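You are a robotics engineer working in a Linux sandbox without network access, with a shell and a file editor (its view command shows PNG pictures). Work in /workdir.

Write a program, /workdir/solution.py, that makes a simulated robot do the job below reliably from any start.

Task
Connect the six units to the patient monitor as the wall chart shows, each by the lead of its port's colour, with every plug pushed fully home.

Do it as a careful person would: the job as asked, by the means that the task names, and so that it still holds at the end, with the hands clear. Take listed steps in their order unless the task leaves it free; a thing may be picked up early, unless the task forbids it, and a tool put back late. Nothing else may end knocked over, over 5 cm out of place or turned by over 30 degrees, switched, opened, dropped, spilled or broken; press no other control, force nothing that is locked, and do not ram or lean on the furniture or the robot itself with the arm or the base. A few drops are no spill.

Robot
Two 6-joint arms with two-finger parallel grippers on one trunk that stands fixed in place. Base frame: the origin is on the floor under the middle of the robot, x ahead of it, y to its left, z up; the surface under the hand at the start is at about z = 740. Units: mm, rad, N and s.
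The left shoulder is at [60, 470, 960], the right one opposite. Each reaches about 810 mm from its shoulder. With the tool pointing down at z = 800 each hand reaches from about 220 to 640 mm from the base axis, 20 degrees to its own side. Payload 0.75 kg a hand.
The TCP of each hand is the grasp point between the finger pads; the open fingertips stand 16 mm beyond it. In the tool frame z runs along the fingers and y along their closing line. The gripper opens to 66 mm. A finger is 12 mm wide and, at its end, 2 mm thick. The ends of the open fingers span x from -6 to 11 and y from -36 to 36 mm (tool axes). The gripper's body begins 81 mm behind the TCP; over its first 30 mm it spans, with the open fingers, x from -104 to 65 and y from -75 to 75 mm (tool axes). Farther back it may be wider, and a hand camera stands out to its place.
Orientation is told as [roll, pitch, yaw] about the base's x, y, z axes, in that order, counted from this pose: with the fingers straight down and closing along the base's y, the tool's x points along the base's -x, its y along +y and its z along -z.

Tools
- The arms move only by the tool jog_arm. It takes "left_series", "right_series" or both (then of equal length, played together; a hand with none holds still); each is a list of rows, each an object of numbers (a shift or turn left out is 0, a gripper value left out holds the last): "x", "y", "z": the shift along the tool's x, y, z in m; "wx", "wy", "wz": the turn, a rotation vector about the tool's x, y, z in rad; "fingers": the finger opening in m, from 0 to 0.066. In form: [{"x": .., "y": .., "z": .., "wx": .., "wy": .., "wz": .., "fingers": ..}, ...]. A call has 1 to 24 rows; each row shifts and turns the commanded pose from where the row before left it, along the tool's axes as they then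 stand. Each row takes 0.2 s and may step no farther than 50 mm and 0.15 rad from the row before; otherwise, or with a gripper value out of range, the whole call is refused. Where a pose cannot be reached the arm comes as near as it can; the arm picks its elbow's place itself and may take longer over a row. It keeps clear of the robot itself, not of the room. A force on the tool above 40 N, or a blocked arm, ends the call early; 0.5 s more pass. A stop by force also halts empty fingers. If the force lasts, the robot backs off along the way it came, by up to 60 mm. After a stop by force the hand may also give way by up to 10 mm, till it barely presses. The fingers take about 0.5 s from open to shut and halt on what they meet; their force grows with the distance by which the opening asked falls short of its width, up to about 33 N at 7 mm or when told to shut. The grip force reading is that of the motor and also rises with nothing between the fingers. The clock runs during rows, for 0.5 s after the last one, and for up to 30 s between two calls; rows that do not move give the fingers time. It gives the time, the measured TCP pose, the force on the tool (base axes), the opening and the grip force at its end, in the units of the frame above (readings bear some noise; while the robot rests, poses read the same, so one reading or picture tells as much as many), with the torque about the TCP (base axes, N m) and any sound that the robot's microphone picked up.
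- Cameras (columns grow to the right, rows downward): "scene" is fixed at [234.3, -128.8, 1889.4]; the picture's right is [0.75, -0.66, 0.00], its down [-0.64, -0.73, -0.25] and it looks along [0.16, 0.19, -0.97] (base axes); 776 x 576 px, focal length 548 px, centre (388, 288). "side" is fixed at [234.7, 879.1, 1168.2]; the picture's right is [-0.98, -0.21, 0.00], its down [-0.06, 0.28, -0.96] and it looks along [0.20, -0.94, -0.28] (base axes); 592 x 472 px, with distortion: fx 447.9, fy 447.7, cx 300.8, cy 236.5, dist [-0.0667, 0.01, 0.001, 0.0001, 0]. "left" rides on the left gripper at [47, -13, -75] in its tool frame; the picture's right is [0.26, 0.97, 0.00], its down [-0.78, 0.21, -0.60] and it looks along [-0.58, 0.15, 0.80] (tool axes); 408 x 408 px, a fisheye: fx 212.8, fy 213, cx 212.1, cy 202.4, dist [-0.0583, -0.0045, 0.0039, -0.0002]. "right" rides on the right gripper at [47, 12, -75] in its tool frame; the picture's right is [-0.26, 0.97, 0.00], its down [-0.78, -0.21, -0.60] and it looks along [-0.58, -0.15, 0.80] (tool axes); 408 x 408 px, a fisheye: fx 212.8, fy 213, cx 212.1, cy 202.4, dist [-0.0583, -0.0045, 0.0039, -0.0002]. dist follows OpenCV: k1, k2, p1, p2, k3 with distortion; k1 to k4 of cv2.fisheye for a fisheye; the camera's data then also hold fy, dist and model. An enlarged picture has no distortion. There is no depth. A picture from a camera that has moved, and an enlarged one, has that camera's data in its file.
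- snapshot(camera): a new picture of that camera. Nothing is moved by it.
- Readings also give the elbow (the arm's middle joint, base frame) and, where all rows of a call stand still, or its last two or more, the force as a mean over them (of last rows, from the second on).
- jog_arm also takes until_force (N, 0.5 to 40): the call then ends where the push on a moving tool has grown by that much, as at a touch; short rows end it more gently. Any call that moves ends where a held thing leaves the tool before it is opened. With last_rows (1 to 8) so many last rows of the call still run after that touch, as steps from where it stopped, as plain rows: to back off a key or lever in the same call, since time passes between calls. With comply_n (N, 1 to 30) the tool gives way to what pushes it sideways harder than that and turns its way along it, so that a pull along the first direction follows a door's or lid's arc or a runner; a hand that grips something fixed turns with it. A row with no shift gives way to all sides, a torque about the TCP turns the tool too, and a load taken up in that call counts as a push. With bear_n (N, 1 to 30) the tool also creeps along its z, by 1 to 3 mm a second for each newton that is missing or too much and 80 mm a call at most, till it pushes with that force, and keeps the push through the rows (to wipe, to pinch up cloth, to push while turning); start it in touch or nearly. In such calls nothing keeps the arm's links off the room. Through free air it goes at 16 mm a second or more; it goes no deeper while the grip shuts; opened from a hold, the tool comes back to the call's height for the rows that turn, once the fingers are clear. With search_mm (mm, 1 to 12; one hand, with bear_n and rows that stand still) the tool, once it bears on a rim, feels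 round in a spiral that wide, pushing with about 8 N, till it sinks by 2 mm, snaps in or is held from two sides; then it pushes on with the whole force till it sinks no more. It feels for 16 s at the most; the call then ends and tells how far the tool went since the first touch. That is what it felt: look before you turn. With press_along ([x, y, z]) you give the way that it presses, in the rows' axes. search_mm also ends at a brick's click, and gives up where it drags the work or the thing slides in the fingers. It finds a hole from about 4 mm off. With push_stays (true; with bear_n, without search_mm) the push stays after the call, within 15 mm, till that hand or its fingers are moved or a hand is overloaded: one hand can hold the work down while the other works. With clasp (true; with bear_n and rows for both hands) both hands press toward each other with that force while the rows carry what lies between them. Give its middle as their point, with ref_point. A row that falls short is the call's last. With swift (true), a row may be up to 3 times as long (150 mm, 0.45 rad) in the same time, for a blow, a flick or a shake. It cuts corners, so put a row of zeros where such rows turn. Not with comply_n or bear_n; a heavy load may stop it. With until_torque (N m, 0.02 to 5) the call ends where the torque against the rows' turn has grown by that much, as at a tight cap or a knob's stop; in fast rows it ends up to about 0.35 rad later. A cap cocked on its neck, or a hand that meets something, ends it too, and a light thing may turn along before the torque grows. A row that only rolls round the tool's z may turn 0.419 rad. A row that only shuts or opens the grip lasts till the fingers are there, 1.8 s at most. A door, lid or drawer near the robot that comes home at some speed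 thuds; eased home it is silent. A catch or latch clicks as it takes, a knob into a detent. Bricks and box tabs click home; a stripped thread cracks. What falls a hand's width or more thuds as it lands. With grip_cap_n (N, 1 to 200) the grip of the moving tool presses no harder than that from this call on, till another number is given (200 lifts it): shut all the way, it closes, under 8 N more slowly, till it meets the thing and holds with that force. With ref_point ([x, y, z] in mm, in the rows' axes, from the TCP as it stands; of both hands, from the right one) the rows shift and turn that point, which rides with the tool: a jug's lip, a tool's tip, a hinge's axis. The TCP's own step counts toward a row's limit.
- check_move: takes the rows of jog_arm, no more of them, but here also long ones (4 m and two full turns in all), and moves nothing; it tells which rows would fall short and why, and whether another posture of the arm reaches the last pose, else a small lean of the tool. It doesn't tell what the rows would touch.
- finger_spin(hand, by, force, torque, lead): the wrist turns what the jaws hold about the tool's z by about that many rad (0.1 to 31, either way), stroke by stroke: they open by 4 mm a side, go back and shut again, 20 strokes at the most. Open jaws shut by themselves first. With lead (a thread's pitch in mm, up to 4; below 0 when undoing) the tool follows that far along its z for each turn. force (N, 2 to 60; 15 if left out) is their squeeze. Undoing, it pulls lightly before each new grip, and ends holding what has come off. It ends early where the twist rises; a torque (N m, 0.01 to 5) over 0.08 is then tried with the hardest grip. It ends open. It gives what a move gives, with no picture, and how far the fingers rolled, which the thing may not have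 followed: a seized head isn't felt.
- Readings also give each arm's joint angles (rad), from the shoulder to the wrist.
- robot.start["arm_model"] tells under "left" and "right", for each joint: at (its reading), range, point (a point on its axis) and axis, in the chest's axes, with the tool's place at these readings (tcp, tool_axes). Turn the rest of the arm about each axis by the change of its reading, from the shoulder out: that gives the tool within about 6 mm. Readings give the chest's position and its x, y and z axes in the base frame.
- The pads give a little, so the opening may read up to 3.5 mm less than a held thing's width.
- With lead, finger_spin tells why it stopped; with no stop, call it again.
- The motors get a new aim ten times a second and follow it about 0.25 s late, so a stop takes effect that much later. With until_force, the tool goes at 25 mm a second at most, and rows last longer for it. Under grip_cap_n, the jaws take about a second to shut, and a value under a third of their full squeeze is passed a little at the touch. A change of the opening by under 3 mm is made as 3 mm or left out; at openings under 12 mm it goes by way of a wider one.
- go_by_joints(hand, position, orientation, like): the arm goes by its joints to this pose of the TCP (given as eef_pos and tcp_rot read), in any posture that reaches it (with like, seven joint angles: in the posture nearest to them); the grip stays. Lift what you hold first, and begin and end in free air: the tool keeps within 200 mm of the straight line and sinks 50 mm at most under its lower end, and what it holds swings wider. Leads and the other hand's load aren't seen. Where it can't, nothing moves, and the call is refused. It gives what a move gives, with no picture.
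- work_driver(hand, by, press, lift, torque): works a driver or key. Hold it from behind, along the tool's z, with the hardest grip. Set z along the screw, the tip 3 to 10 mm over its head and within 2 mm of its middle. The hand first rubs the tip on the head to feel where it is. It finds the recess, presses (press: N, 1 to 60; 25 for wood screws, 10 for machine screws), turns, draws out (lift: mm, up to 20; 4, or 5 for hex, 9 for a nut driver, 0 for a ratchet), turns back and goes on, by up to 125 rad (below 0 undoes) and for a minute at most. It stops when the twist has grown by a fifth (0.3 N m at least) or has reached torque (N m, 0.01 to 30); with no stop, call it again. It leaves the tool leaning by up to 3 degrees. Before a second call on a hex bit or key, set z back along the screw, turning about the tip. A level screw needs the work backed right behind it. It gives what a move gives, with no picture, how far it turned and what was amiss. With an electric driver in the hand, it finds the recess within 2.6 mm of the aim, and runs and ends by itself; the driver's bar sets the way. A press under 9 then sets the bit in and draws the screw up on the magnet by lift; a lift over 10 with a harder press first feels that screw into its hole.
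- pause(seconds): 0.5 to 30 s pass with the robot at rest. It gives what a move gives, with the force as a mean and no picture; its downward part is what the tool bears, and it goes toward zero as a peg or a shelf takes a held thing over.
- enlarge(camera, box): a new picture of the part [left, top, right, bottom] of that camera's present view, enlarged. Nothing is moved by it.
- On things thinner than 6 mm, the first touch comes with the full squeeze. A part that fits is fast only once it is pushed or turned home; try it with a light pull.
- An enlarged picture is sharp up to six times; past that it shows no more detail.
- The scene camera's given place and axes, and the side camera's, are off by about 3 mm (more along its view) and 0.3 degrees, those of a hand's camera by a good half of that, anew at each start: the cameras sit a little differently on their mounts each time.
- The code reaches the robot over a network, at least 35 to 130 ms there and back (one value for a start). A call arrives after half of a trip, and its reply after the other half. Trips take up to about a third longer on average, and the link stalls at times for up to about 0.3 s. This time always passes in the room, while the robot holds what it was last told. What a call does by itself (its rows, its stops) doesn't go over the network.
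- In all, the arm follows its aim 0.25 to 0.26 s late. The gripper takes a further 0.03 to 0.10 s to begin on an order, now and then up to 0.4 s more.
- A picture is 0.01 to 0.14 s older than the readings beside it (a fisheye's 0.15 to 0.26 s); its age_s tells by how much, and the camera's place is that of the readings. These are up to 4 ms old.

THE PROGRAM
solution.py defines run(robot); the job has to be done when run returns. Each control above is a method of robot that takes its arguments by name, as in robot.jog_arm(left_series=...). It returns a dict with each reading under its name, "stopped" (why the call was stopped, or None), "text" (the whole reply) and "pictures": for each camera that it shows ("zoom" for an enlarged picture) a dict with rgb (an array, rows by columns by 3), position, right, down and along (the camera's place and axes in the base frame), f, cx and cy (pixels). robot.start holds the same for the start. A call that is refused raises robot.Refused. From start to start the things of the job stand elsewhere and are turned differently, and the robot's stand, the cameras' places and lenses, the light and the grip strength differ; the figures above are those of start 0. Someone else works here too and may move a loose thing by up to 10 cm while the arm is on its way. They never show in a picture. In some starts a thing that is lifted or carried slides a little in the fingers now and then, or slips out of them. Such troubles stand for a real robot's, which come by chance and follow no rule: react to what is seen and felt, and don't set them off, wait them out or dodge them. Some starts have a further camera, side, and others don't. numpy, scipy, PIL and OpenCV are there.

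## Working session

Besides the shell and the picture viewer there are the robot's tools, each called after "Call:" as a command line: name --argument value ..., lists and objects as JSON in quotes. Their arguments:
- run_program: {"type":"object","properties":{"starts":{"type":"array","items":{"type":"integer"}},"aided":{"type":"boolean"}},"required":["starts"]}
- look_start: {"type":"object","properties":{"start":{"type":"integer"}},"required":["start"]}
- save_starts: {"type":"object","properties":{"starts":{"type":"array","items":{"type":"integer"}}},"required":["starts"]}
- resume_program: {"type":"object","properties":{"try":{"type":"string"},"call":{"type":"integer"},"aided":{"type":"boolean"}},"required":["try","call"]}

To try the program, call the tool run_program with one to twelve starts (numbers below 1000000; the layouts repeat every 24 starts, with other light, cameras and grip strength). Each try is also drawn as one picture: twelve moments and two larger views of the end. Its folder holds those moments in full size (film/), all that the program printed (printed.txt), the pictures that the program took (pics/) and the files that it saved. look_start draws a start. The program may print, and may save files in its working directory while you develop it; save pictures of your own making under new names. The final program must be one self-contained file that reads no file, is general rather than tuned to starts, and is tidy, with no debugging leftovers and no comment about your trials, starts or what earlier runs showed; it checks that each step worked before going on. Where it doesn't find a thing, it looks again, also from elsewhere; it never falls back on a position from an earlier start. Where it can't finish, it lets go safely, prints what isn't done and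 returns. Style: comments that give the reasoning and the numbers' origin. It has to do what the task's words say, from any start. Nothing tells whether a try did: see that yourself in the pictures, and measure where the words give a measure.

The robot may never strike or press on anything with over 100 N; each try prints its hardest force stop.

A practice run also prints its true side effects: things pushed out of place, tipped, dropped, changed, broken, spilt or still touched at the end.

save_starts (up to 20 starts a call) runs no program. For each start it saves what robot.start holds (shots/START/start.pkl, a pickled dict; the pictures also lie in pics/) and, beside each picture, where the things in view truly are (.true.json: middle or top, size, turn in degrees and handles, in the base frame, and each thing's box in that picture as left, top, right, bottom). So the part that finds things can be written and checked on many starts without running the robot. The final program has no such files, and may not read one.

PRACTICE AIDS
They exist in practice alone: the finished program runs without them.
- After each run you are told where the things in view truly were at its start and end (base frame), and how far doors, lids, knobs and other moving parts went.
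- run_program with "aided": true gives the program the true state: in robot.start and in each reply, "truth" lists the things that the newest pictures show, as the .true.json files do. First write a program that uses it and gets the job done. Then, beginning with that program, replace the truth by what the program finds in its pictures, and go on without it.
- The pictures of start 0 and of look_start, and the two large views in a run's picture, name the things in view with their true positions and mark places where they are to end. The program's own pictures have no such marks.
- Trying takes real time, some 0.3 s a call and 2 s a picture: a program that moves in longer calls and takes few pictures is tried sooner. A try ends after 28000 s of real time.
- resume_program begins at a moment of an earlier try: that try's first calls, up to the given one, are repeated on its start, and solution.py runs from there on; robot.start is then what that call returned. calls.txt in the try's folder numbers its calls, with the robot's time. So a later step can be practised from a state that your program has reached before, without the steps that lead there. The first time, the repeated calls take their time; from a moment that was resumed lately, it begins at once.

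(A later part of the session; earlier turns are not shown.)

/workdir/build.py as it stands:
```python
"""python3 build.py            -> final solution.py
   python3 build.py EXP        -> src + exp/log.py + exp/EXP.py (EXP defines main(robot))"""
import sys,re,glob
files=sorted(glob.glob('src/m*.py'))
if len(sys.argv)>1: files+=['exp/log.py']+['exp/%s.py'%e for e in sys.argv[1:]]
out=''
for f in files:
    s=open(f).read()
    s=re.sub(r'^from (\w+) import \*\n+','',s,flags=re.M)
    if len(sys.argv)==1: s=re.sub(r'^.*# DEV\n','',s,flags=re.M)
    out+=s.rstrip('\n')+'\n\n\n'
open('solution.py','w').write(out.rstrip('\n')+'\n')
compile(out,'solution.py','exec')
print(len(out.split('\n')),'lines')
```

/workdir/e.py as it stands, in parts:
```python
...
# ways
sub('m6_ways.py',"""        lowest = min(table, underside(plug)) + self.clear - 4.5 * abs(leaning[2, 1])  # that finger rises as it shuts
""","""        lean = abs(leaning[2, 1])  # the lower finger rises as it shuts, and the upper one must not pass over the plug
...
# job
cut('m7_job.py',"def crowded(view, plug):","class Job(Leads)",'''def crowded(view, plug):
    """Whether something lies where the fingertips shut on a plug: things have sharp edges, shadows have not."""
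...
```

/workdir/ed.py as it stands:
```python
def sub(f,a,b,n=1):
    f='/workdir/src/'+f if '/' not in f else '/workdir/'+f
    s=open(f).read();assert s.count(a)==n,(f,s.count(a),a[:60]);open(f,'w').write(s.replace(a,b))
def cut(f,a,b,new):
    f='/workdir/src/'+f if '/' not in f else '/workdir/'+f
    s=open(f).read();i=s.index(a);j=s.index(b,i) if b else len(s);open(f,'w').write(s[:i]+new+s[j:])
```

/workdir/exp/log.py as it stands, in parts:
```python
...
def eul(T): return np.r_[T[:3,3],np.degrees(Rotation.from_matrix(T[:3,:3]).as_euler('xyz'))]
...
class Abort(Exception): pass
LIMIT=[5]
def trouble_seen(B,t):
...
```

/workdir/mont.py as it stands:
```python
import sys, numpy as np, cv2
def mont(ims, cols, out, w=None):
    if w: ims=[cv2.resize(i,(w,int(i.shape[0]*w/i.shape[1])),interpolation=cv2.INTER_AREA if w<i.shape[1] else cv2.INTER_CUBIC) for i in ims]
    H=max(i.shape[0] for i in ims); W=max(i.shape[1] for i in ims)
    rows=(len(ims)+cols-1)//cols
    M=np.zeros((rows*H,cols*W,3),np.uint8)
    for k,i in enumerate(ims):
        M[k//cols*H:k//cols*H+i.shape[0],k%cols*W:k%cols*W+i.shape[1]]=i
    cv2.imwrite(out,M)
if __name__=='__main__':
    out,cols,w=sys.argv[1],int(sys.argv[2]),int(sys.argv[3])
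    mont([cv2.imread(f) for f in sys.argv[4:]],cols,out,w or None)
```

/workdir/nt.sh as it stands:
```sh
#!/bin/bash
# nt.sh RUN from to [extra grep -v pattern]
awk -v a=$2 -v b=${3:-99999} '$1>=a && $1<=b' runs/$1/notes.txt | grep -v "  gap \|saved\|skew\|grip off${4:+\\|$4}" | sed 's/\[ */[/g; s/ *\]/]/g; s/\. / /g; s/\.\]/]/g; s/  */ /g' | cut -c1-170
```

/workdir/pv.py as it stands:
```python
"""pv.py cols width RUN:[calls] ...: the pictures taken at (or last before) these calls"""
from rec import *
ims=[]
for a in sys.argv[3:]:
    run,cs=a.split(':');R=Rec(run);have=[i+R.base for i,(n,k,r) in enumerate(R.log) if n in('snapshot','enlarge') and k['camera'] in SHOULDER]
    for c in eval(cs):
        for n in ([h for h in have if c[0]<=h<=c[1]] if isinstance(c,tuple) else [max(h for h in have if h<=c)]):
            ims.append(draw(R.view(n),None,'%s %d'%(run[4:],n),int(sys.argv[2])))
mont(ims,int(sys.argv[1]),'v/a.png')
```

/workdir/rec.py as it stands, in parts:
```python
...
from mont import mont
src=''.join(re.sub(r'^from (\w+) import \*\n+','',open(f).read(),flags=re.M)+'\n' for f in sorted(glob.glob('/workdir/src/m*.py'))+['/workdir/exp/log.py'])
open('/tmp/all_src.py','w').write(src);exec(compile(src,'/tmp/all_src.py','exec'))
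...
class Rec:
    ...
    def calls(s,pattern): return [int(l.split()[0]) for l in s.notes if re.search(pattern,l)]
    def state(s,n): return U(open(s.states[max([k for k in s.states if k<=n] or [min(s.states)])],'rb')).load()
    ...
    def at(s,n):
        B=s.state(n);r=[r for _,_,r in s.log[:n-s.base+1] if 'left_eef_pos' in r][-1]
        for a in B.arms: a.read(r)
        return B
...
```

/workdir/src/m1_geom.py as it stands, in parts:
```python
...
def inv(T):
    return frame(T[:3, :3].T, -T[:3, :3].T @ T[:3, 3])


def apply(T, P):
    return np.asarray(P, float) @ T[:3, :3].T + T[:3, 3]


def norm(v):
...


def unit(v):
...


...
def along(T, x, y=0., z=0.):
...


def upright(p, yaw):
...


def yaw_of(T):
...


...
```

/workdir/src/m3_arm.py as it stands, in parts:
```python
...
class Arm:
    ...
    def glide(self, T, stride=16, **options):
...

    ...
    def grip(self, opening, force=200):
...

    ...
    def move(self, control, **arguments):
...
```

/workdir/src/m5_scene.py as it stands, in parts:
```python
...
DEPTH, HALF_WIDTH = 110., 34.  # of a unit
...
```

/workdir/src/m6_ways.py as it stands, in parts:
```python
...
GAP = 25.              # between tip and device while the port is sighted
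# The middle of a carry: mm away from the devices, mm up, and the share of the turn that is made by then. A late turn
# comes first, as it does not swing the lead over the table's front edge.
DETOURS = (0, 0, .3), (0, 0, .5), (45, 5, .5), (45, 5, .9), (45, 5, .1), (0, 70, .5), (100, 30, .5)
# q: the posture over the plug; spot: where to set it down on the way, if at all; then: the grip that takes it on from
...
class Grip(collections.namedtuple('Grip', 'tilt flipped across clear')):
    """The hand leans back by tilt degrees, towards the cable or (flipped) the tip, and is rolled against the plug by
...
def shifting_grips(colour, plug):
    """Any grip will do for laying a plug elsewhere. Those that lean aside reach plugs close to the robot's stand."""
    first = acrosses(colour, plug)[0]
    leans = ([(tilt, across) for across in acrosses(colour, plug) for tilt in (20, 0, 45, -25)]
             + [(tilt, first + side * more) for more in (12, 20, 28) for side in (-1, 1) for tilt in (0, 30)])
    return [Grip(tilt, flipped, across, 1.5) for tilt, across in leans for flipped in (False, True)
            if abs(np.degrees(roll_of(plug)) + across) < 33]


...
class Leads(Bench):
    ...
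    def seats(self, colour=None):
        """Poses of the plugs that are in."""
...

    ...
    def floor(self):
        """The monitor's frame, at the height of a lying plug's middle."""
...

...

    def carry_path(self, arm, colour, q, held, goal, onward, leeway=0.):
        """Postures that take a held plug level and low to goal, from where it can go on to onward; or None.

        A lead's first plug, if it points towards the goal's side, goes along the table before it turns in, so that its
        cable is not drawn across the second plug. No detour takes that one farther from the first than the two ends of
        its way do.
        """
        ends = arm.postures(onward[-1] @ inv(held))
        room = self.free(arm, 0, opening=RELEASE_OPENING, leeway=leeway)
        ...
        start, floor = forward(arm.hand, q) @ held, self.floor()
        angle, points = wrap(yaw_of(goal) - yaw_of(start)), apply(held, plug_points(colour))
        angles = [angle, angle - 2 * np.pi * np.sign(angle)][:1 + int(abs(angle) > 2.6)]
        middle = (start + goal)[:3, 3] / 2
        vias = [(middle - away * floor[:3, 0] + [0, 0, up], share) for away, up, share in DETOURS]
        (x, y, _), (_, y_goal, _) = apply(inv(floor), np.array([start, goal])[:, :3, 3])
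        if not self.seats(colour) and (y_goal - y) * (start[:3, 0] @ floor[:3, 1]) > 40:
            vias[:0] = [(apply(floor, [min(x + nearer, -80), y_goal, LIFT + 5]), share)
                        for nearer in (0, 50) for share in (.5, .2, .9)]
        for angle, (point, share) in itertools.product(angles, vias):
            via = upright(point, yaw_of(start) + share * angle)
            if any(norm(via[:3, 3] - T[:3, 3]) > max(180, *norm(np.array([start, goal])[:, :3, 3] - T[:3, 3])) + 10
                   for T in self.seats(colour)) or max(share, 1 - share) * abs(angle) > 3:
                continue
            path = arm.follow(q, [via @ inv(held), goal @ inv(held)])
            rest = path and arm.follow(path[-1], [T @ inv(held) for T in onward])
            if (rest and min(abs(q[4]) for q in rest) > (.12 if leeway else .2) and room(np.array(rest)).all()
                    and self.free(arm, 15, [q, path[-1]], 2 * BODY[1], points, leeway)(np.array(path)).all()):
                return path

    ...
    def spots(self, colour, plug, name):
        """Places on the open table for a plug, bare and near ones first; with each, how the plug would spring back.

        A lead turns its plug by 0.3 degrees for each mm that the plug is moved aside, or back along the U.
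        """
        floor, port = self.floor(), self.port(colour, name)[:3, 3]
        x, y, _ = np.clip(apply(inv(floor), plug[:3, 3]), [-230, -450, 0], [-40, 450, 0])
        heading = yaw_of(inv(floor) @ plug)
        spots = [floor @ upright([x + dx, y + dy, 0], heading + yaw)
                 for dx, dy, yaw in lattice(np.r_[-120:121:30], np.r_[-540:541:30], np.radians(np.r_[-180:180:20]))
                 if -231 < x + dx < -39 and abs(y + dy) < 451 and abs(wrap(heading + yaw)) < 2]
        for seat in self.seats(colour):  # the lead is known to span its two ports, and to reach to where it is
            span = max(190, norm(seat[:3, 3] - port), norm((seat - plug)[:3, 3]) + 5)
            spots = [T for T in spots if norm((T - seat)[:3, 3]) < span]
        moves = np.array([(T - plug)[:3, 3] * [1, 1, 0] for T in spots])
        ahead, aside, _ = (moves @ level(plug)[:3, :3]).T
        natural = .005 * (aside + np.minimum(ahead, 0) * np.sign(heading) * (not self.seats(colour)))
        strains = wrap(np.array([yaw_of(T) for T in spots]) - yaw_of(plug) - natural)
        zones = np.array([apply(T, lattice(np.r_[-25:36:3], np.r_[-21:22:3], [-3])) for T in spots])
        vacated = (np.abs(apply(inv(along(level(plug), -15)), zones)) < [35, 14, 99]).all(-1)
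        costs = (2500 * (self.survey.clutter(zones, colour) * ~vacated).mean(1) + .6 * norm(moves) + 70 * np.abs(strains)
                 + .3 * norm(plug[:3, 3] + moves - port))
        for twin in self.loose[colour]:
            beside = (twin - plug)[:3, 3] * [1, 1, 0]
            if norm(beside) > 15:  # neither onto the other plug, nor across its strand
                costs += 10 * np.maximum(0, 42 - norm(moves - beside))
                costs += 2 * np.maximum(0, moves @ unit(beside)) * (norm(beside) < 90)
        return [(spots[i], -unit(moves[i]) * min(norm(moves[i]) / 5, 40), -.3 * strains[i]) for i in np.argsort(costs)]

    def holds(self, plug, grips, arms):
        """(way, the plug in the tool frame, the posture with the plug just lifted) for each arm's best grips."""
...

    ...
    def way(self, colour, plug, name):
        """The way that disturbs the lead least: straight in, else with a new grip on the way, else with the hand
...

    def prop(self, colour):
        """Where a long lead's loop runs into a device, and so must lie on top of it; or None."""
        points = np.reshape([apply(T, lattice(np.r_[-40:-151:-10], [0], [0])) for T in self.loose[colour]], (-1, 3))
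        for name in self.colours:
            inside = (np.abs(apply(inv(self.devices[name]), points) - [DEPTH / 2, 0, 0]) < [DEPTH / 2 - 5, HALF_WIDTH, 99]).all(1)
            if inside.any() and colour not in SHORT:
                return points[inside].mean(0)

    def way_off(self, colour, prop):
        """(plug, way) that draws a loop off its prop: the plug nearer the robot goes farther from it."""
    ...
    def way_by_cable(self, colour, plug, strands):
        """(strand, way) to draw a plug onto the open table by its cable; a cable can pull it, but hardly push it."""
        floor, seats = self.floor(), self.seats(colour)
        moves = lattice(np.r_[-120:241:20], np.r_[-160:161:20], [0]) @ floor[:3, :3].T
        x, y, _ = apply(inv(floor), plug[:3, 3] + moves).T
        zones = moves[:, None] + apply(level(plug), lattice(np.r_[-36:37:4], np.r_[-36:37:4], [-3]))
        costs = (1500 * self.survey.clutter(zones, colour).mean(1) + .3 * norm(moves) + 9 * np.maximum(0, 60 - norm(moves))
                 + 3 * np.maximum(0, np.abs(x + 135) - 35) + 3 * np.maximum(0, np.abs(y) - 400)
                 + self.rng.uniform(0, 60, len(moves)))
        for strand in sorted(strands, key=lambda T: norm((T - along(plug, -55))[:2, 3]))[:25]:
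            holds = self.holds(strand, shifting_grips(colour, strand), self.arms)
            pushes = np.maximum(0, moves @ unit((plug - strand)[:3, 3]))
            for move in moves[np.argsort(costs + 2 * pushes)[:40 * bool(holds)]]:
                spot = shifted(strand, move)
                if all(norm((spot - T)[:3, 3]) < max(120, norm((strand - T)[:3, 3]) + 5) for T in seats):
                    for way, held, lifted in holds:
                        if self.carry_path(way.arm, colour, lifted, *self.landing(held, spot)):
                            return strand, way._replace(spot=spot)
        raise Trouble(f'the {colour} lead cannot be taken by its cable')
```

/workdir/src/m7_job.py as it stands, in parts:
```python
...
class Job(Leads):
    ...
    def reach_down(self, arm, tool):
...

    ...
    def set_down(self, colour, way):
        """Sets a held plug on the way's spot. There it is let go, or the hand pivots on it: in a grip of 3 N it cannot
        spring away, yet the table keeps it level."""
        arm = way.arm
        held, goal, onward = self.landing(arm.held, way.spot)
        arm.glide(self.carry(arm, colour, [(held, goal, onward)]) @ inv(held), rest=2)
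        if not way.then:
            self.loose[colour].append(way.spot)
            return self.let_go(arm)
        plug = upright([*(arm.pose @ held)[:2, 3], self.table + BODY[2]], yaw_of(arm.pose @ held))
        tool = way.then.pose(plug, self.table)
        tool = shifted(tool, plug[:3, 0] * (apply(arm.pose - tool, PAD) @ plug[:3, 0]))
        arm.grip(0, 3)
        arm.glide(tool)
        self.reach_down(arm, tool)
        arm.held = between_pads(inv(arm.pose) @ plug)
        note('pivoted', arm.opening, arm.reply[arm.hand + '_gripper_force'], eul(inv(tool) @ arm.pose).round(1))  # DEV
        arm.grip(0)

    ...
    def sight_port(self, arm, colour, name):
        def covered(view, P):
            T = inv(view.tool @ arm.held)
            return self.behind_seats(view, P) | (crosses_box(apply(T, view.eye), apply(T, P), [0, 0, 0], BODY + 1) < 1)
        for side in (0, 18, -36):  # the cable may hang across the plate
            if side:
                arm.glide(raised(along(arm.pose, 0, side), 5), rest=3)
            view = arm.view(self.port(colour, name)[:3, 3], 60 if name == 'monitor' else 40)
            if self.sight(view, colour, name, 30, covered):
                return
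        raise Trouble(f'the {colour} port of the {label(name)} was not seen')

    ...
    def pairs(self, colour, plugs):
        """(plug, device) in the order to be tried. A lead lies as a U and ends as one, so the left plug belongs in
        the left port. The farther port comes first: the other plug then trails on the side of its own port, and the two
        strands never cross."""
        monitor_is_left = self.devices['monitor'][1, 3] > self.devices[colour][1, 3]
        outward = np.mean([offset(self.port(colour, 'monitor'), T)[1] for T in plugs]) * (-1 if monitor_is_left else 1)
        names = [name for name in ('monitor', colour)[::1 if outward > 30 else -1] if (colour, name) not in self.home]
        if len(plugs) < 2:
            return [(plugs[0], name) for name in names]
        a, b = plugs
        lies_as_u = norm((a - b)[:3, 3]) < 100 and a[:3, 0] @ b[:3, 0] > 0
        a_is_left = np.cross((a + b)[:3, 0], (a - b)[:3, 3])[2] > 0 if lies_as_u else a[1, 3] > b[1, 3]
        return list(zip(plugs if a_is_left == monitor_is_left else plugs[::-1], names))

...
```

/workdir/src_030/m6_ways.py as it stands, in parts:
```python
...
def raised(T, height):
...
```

Call:
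resume_program --try "036_start8" --call 231

```text
start 8: the program ran to its end; ended at 689 s after 216 calls; force stops 2, the hardest at 40 N; side effects: none; picture: runs/038_start8/film.png
truly, at the start (base frame, mm): red lead middle [319.0, 350.0, 743.0]; red plug middle [263.0, 481.0, 747.0], turned 14.0 degrees; red plug middle [308.0, 492.0, 747.0], turned 14.0 degrees; blue lead middle [436.0, 211.0, 743.0]; blue plug middle [372.0, 321.0, 747.0], turned 20.0 degrees; blue plug middle [415.0, 337.0, 747.0], turned 20.0 degrees; yellow lead middle [377.0, -96.0, 743.0]; yellow plug middle [299.0, -28.0, 747.0], turned 36.0 degrees; yellow plug middle [336.0, -1.0, 747.0], turned 36.0 degrees; orange lead middle [476.0, 124.0, 745.0]; orange plug middle [419.0, 41.0, 747.0], turned 152.0 degrees; orange plug middle [459.0, 20.0, 747.0], turned 152.0 degrees; green lead middle [327.0, -215.0, 743.0]; green plug middle [324.0, -345.0, 747.0], turned -171.0 degrees; green plug middle [370.0, -337.0, 747.0], turned -171.0 degrees; black lead middle [511.0, -160.0, 787.0]
truly, at the end (base frame, mm): red lead middle [319.0, 350.0, 743.0]; red plug middle [263.0, 481.0, 747.0], turned 14.0 degrees; red plug middle [308.0, 492.0, 747.0], turned 14.0 degrees; blue lead middle [437.0, 210.0, 743.0]; blue plug middle [372.0, 319.0, 747.0], turned 19.0 degrees; blue plug middle [415.0, 337.0, 747.0], turned 20.0 degrees; yellow lead middle [465.0, 219.0, 778.0]; yellow plug middle [495.0, 253.0, 780.0], turned 96.0 degrees; yellow plug middle [506.0, 150.0, 780.0], turned -97.0 degrees; orange lead middle [432.0, -92.0, 766.0]; orange plug middle [532.0, -122.0, 780.0], turned -85.0 degrees; orange plug middle [524.0, -29.0, 780.0], turned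 -84.0 degrees; green lead middle [327.0, -215.0, 743.0]; green plug middle [324.0, -345.0, 747.0], turned -171.0 degrees; green plug middle [370.0, -337.0, 747.0], turned -171.0 degrees; black lead middle [523.0, -175.0, 789.0]
restored 036_start8/state_231.key 0.3
263 the yellow port of the yellow unit was not seen
338 no loose yellow plug was found
359 no loose yellow plug was found
home 4 set()
calls 216 real 647 s, in calls 579 s
```

```bash
cd /workdir && export OMP_NUM_THREADS=1; for r in 037_start4 038_start8; do ./nt.sh $r 0 999 "  fit\|push\| port \|beside\|near\|standoff" | cut -c1-125; done; python3 sv.py 3 450 "037_start4:[(158,-60),(185,-60),(214,-120),(325,-120)]" "038_start8:[(236,80),(272,80),(322,120),(400,120)]"
```

```text
153 ROUND orange orange [449 39 748 -2 -1 -128] right [30 1 12 2] [353 -125 -68] 
160 shut 16.9 of 19.8 1.5
173 WAY orange orange [316 18 748 3 0 168] right [25 0 0 1] 
181 shut 16.9 of 18.0 1
186 in hand 102 0.90 [-0.8 0.6 -0 -0.1 -0.2 0.1] 16.9
206 HOME orange orange [32.4 -1.7 -0.7] roll 0
233 TROUBLE no loose orange plug was found
254 TROUBLE no loose orange plug was found
270 TROUBLE the orange lead cannot be taken by its cable
294 TROUBLE no loose orange plug was found
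310 TUG orange [140 -141 748 0 0 160] [253 -184 748 0 0 150] right [0 0 0 2] [407 -135 748 0 0 150]
318 cable 0.8
328 WAY orange monitor [256 -62 752 91 14 153] right [45 0 -90 1] 
335 shut 12.7 of 14.0 5.0
340 in hand 98 0.98 [0.5 0.1 -0.6 0.7 0.6 0.8] 12.7
359 HOME orange monitor [31.4 0.1 0.1] roll 0
237 ROUND yellow yellow [348 -14 736 3 5 127] left [0 0 -12 2] [369 79 107] pivot
245 shut 17.2 of 19.8 1.5
251 pivoted 17.7 4.4 [0.6 -0.3 -0.1 0 0.1 -0]
256 in hand 113 1.00 [0.8 0.2 1.1 -0.6 -8.9 -0.3] 16.9
258 in hand 109 0.97 [0.1 -0 -0.1 -0.1 -0.1 -0.1] 16.9
285 ROUND yellow monitor [335 189 754 -59 -12 2] left [20 0 59 2] [335 189 2] pivot
287 WAY yellow monitor [336 191 748 91 -4 5] left [45 0 -90 1] 
293 shut 12.9 of 14.0 1
296 in hand 99 0.98 [0.4 0.2 -0.3 -0.1 -0.3 0.7] 12.9
315 HOME yellow monitor [31.2 -0 0.5] roll 0
338 TROUBLE no loose yellow plug was found
359 TROUBLE no loose yellow plug was found
375 TUG yellow [239 115 747 0 0 170] [300 119 747 0 0 170] left [20 1 0 2] [413 192 747 0 0 170]
383 cable 0.0
409 WAY yellow yellow [267 185 747 -0 -3 -160] left [25 0 0 1] 
416 shut 16.9 of 18.0 1
421 in hand 110 0.97 [-0.3 0.2 0.7 0.1 0.1 -0.6] 16.9
442 HOME yellow yellow [33.5 -4.3 2.9] roll 0
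```

View /workdir/v/a.png

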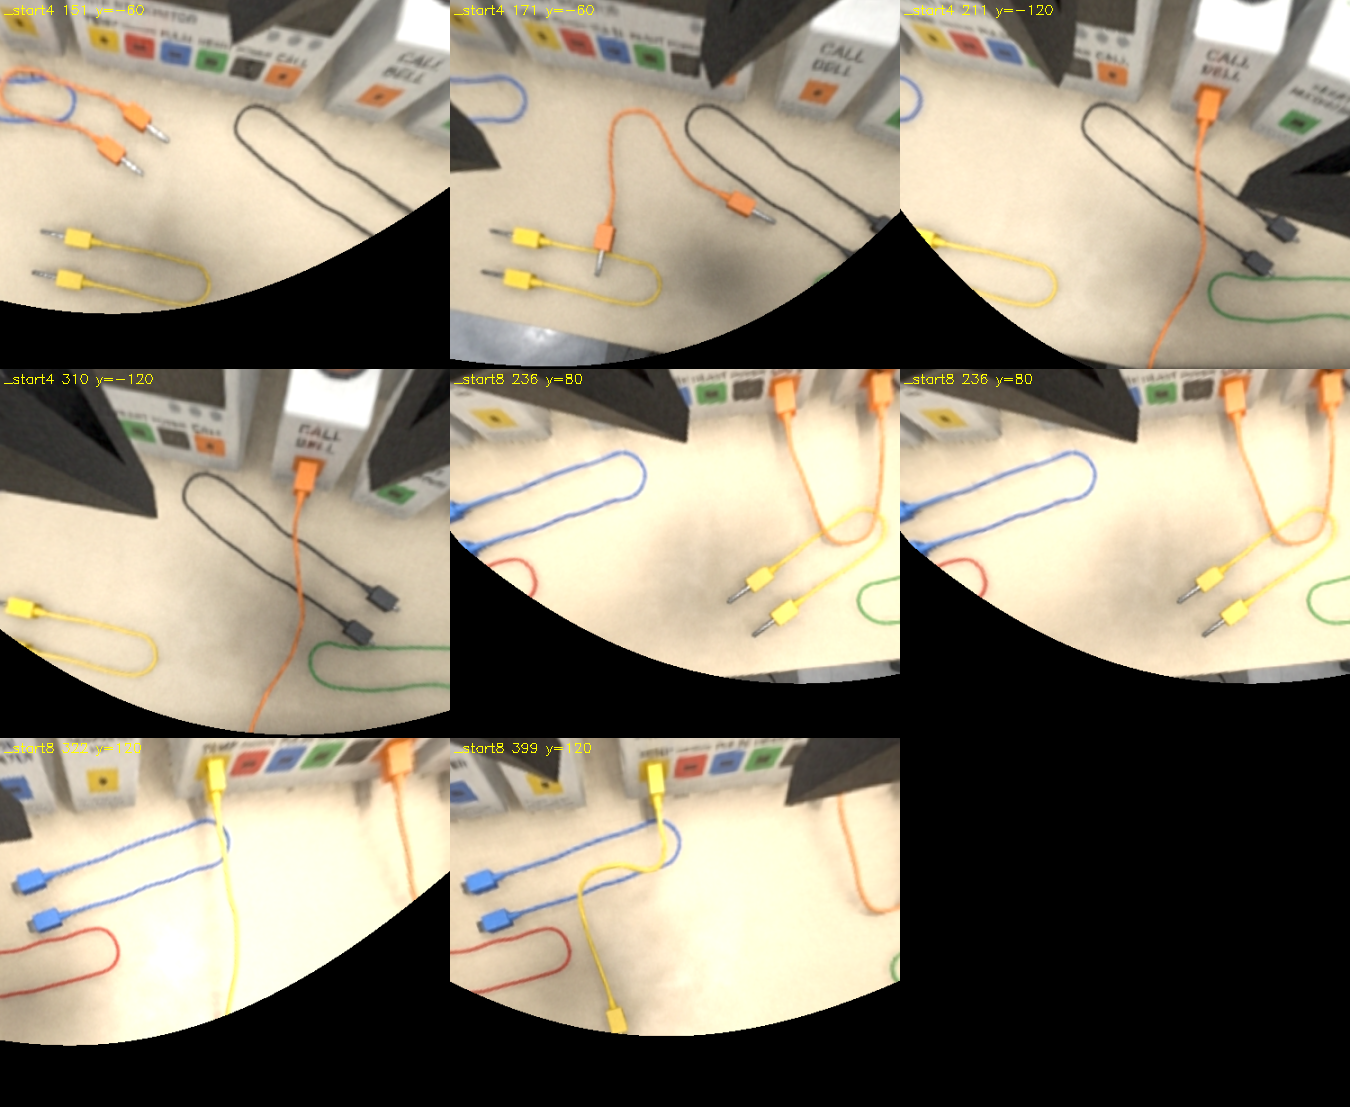

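```bash
cd /workdir && export OMP_NUM_THREADS=1; ./nt.sh 038_start8 258 284 "  fit" | cut -c1-125; python3 - <<'E'
from rec import *
R=Rec('038_start8')
for i,(n,k,r) in enumerate(R.log):
    if r.get('stopped'): print(i+R.base,n,r['stopped'][:200])
E
python3 pv.py 5 270 "038_start8:[(258,263),(268,273)]"
```

```text
258 in hand 109 0.97 [0.1 -0 -0.1 -0.1 -0.1 -0.1] 16.9
261 port yellow 24 1.00 [0.48 0.79 -0.03 0 -0 0.35]
261 port yellow 24 1.00 [0.48 0.79 -0.03 0 -0 0.36]
263 port yellow 0 0.00 [-9 -1.5 0 0 0 -0]
263 port yellow 0 0.00 [-9 -1.5 0 0 0 -0]
263 TROUBLE the yellow port of the yellow unit was not seen
272 port yellow 96 1.00 [-0.15 0.24 0.39 0.02 -0.01 0.16]
```

View /workdir/v/a.png

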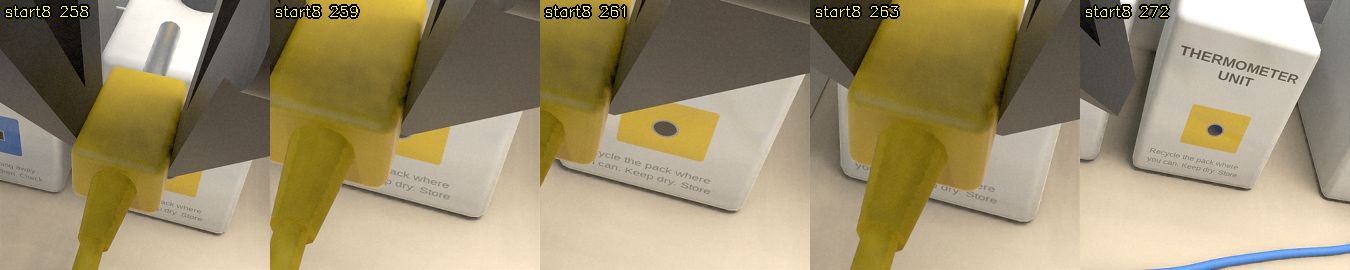

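```bash
cd /workdir && python3 - <<'E'
from ed import *
sub('m7_job.py',"""        for side in (0, 18, -36):  # the cable may hang across the plate
            if side:
                arm.glide(raised(along(arm.pose, 0, side), 5), rest=3)
""","""        for side, up in ((0, 0), (18, 10), (0, 25), (-36, 0)):  # plug, finger or cable may hide the plate
            if side or up:
                arm.glide(raised(along(arm.pose, 0, arm.side * side), up), rest=3)
""")
sub('m7_job.py',"""        names = [name for name in ('monitor', colour)[::1 if outward > 30 else -1] if (colour, name) not in self.home]
        if len(plugs) < 2:
            return [(plugs[0], name) for name in names]
""","""        names, order = [name for name in ('monitor', colour) if (colour, name) not in self.home], 1 if outward > 30 else -1
        if len(plugs) < 2:
            return [(plugs[0], name) for name in names][::order]
""")
sub('m7_job.py',"else plugs[::-1], names))","else plugs[::-1], names))[::order]")
sub('m6_ways.py',"Grip(tilt, flipped, across, 1.5) for","Grip(tilt, flipped, across, 4) for")
sub('m7_job.py',"""        arm.glide(tool)
        self.reach_down(arm, tool)
""","""        arm.glide(raised(tool, 3))
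        self.reach_down(arm, tool)
""")
sub('m6_ways.py',"holds = self.holds(strand, shifting_grips(colour, strand), self.arms)","holds = self.holds(strand, [grip._replace(clear=1.5) for grip in shifting_grips(colour, strand)], self.arms)")
sub('exp/log.py',"LIMIT=[5]","LIMIT=[8]")
E
python3 build.py common e11; cat > t29.py <<'E'
from rec import *
import time
for s in (0,1,2,3,4,5,8,10):
    R=Rec('036_start%d'%s);B=R.at(R.calls('ORDER')[0])
    print(s,'props',[(c,B.prop(c).round()) for c in B.colours if B.prop(c) is not None])
    for c in ('orange','yellow'):
        t=time.time();plug,name=B.pairs(c,B.loose[c])[0];w=B.way(c,plug,name)
        print('  ',c,name,eul(plug)[[0,1,5]].round(),w and (w.arm.hand,np.round(w.grip),'' if w.spot is None else eul(w.spot)[[0,1,5]].round(),w.then and np.round(w.then)),'%.0fs'%(time.time()-t))
    if s==8:
        p,w=B.way_off('black',B.prop('black'));print(eul(p).round(),w.arm.hand,w.grip,eul(w.spot).round())
E
OMP_NUM_THREADS=1 python3 t29.py | sed 's/array//g; s/\. *,/,/g; s/  */ /g'
```

```text
2208 lines
0 props []
 orange orange [ 437. 37. -103.] ('right', ([-25, 0, 0, 4]), ([359, -72, -83.]), ([25, 0, 0, 1])) 2s
 yellow yellow [345. 106. 99.] ('left', ([25, 0, 0, 1]), '', None) 0s
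1 props []
 orange orange [343. 2. -91.] ('right', ([0, 0, 0, 4]), ([343, 2, -51.]), ([25, 0, 0, 1])) 2s
 yellow yellow [305. 114. 90.] ('left', ([45, 0, 0, 1]), '', None) 0s
2 props []
 orange orange [ 381. -34. -101.] ('right', ([0, 0, 0, 4]), ([381, -34, -61.]), ([25, 0, 0, 1])) 2s
 yellow yellow [ 329. -109. 128.] ('left', ([-25, 0, 0, 4]), ([351, 291, -52.]), ([35, 0, 0, 1])) 31s
3 props []
 orange orange [402. 43. -81.] ('right', ([ 0, 0, 12, 4]), ([395, -16, -41.]), ([25, 0, 0, 1])) 2s
 yellow yellow [278. 33. 61.] ('left', ([20, 0, 0, 4]), ([328, 118, 61.]), ([45, 0, 0, 1])) 2s
4 props []
 orange orange [ 413. 66. -127.] ('right', ([20, 1, 0, 4]), ([288, -92, -67.]), None) 2s
 yellow yellow [270. 115. 77.] ('left', ([0, 0, 0, 4]), ([287, 142, 77.]), ([35, 0, 0, 1])) 1s
5 props []
 orange orange [393. -2. -88.] ('right', ([0, 0, 0, 4]), ([ 386, -184, -88.]), ([45, 0, 0, 1])) 2s
 yellow yellow [300. 102. 68.] ('left', ([25, 0, 0, 1]), '', None) 0s
8 props []
 orange orange [ 426. 44. -119.] ('right', ([-25, 0, 0, 4]), ([376, -52, -79.]), ([25, 0, 0, 1])) 4s
 yellow yellow [309. -36. 126.] ('left', ([-25, 0, 0, 4]), ([356, 89, -34.]), ([25, 0, 0, 1])) 20sTraceback (most recent call last):
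  File "/workdir/t29.py", line 10, in <module>
    p,w=B.way_off('black',B.prop('black'));print(eul(p).round(),w.arm.hand,w.grip,eul(w.spot).round())
        ~~~~~~~~~^^^^^^^^^^^^^^^^^^^^^^^^^
  File "/tmp/all_src.py", line 1582, in way_off
    if norm(spot[:3, 3] - prop) > norm(plug[:3, 3] - prop) + gain and spot[0, 3] < plug[0, 3] - gain / 2:
            ~~~~~~~~~~~~^~~~~~
TypeError: unsupported operand type(s) for -: 'float' and 'NoneType'
```

```bash
cd /workdir && python3 - <<'E'
from ed import *
sub('m6_ways.py',"for nearer in (0, 50) for share in (.5, .2, .9)]","for share in (.4, .15, .8) for nearer in (30, 0, 70)]")
sub('m6_ways.py',"""        for angle, (point, share) in itertools.product(angles, vias):
            via = upright(point, yaw_of(start) + share * angle)
""","""        vias = [upright(point, yaw_of(start) + share * angle) for angle in angles for point, share in vias
                if max(share, 1 - share) * abs(angle) < 3]
        for via in sorted(vias, key=lambda via: self.overhang(colour, via)):
""")
sub('m6_ways.py',"for T in self.seats(colour)) or max(share, 1 - share) * abs(angle) > 3:","for T in self.seats(colour)):")
sub('m6_ways.py',"    def carry_path(self",'''    def overhang(self, colour, plug):
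        """How far a loose lead's loop, 150 mm behind its plug, would hang over the table's front edge, which runs
        280 mm or more before the monitor. From there it would pull the other plug down."""
        return max(0, -280 - apply(inv(self.floor()) @ plug, [-150, 0, 0])[0]) * (not self.seats(colour))

    def carry_path(self''')
sub('m6_ways.py',"+ .3 * norm(plug[:3, 3] + moves - port))","+ .3 * norm(plug[:3, 3] + moves - port) + [4 * self.overhang(colour, T) for T in spots])")
sub('m6_ways.py',""" by then. A late turn
# comes first, as it does not swing the lead over the table's front edge.
""",""" by then.
""")
E
cat > t30.py <<'E'
from rec import *
R=Rec('036_start8');B=R.at(R.calls('ORDER')[0]);B0=R.state(58)
for c in ('orange','green','black'): print(c,eul(B0.devices[c]).round(),eul(B.devices[c]).round())
print([eul(T).round() for T in B.loose['black']])
B.devices.update(B0.devices);print(B.prop('black'))
p,w=B.way_off('black',B.prop('black'));print(eul(p).round(),w.arm.hand,w.grip,eul(w.spot).round())
E
OMP_NUM_THREADS=1 python3 t30.py
```

```text
orange [ 536. -125.  780.    0.    0.    4.] [ 536. -125.  780.    0.    0.    4.]
green [ 546. -224.  780.    0.    0.    4.] [ 546. -224.  780.    0.    0.    4.]
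black [ 542. -332.  780.    0.    0.    1.] [ 559. -332.  780.    0.    0.    1.]
[array([ 481., -288.,  747.,   -1.,   -1., -120.]), array([ 441., -265.,  747.,   -1.,   -2., -121.])]
NoneTraceback (most recent call last):
  File "/workdir/t30.py", line 6, in <module>
    p,w=B.way_off('black',B.prop('black'));print(eul(p).round(),w.arm.hand,w.grip,eul(w.spot).round())
        ~~~~~~~~~^^^^^^^^^^^^^^^^^^^^^^^^^
  File "/tmp/all_src.py", line 1587, in way_off
    if norm(spot[:3, 3] - prop) > norm(plug[:3, 3] - prop) + gain and spot[0, 3] < plug[0, 3] - gain / 2:
            ~~~~~~~~~~~~^~~~~~
TypeError: unsupported operand type(s) for -: 'float' and 'NoneType'
```

```bash
cd /workdir && python3 - <<'E'
from ed import *
sub('m6_ways.py',"np.r_[-40:-151:-10]","np.r_[-40:-191:-10]")
sub('m6_ways.py',"""            inside = (np.abs(apply(inv(self.devices[name]), points) - [DEPTH / 2, 0, 0]) < [DEPTH / 2 - 5, HALF_WIDTH, 99]).all(1)
""","""            x, y, _ = apply(inv(self.devices[name]), points).T
            inside = (x > 10) & (x < DEPTH) & (np.abs(y) < HALF_WIDTH + 10)
""")
E
OMP_NUM_THREADS=1 python3 t30.py | tail -2; sed -i '/if s==8/,$d' t29.py;OMP_NUM_THREADS=1 python3 t29.py | sed 's/array//g; s/\. *,/,/g; s/  */ /g' | grep -v "props \[\]"; python3 build.py common e11
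```

```text
[ 564.8  -145.57  743.6 ]
[ 441. -265.  747.   -1.   -2. -121.] right Grip(tilt=20, flipped=True, across=0, clear=4) [ 375.   90.  747.    0.    0. -101.]
 orange orange [ 437. 37. -103.] ('right', ([-25, 0, 0, 4]), ([359, -72, -83.]), ([25, 0, 0, 1])) 2s
 yellow yellow [345. 106. 99.] ('left', ([25, 0, 0, 1]), '', None) 0s
 orange orange [343. 2. -91.] ('right', ([0, 0, 0, 4]), ([343, 2, -51.]), ([25, 0, 0, 1])) 1s
 yellow yellow [305. 114. 90.] ('left', ([45, 0, 0, 1]), '', None) 0s
 orange orange [ 381. -34. -101.] ('right', ([0, 0, 0, 4]), ([381, -34, -61.]), ([25, 0, 0, 1])) 2s
 yellow yellow [ 329. -109. 128.] ('left', ([-25, 0, 0, 4]), ([351, 291, -52.]), ([35, 0, 0, 1])) 29s
 orange orange [402. 43. -81.] ('right', ([ 0, 0, 12, 4]), ([395, -16, -41.]), ([25, 0, 0, 1])) 2s
 yellow yellow [278. 33. 61.] ('left', ([20, 0, 0, 4]), ([328, 118, 61.]), ([35, 0, 0, 1])) 2s
4 props [('blue', ([542, 166, 753.]))]
 orange orange [ 413. 66. -127.] ('right', ([20, 1, 0, 4]), ([288, -92, -67.]), None) 2s
 yellow yellow [270. 115. 77.] ('left', ([0, 0, 0, 4]), ([287, 142, 77.]), ([35, 0, 0, 1])) 1s
 orange orange [393. -2. -88.] ('right', ([0, 0, 0, 4]), ([ 386, -184, -88.]), ([45, 0, 0, 1])) 2s
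 yellow yellow [300. 102. 68.] ('left', ([25, 0, 0, 1]), '', None) 0s
8 props [('black', ([ 565, -146, 744.]))]
 orange orange [ 426. 44. -119.] ('right', ([-25, 0, 0, 4]), ([376, -52, -79.]), ([25, 0, 0, 1])) 4s
 yellow yellow [309. -36. 126.] ('left', ([-25, 0, 0, 4]), ([356, 89, -34.]), ([25, 0, 0, 1])) 11s
 orange orange [ 389. -191. -120.] ('right', ([0, 0, 0, 4]), ([ 395, -162, -100.]), ([35, 0, 0, 1])) 2s
 yellow yellow [ 285. -137. 67.] ('left', ([-25, 0, 0, 4]), ([359, 62, 87.]), ([25, 0, 0, 1])) 1s
2214 lines
```

```bash
cd /workdir && python3 - <<'E'
from ed import *
sub('m6_ways.py',"np.r_[-40:-191:-10]","np.r_[-40:-161:-10]")
sub('m6_ways.py',"""                if norm(spot[:3, 3] - prop) > norm(plug[:3, 3] - prop) + gain and spot[0, 3] < plug[0, 3] - gain / 2:
""","""                move = (spot - plug)[:3, 3]
                if move @ unit(plug[:3, 3] - prop) > gain and move[0] < -15 and norm(move) < 170:
""")
E
OMP_NUM_THREADS=1 python3 t30.py | tail -2; python3 build.py common e11
```

```text
[ 557.19 -158.49  743.94]
[ 441. -265.  747.   -1.   -2. -121.] right Grip(tilt=20, flipped=False, across=0, clear=4) [ 391. -360.  747.    0.    0. -101.]
2215 lines
```

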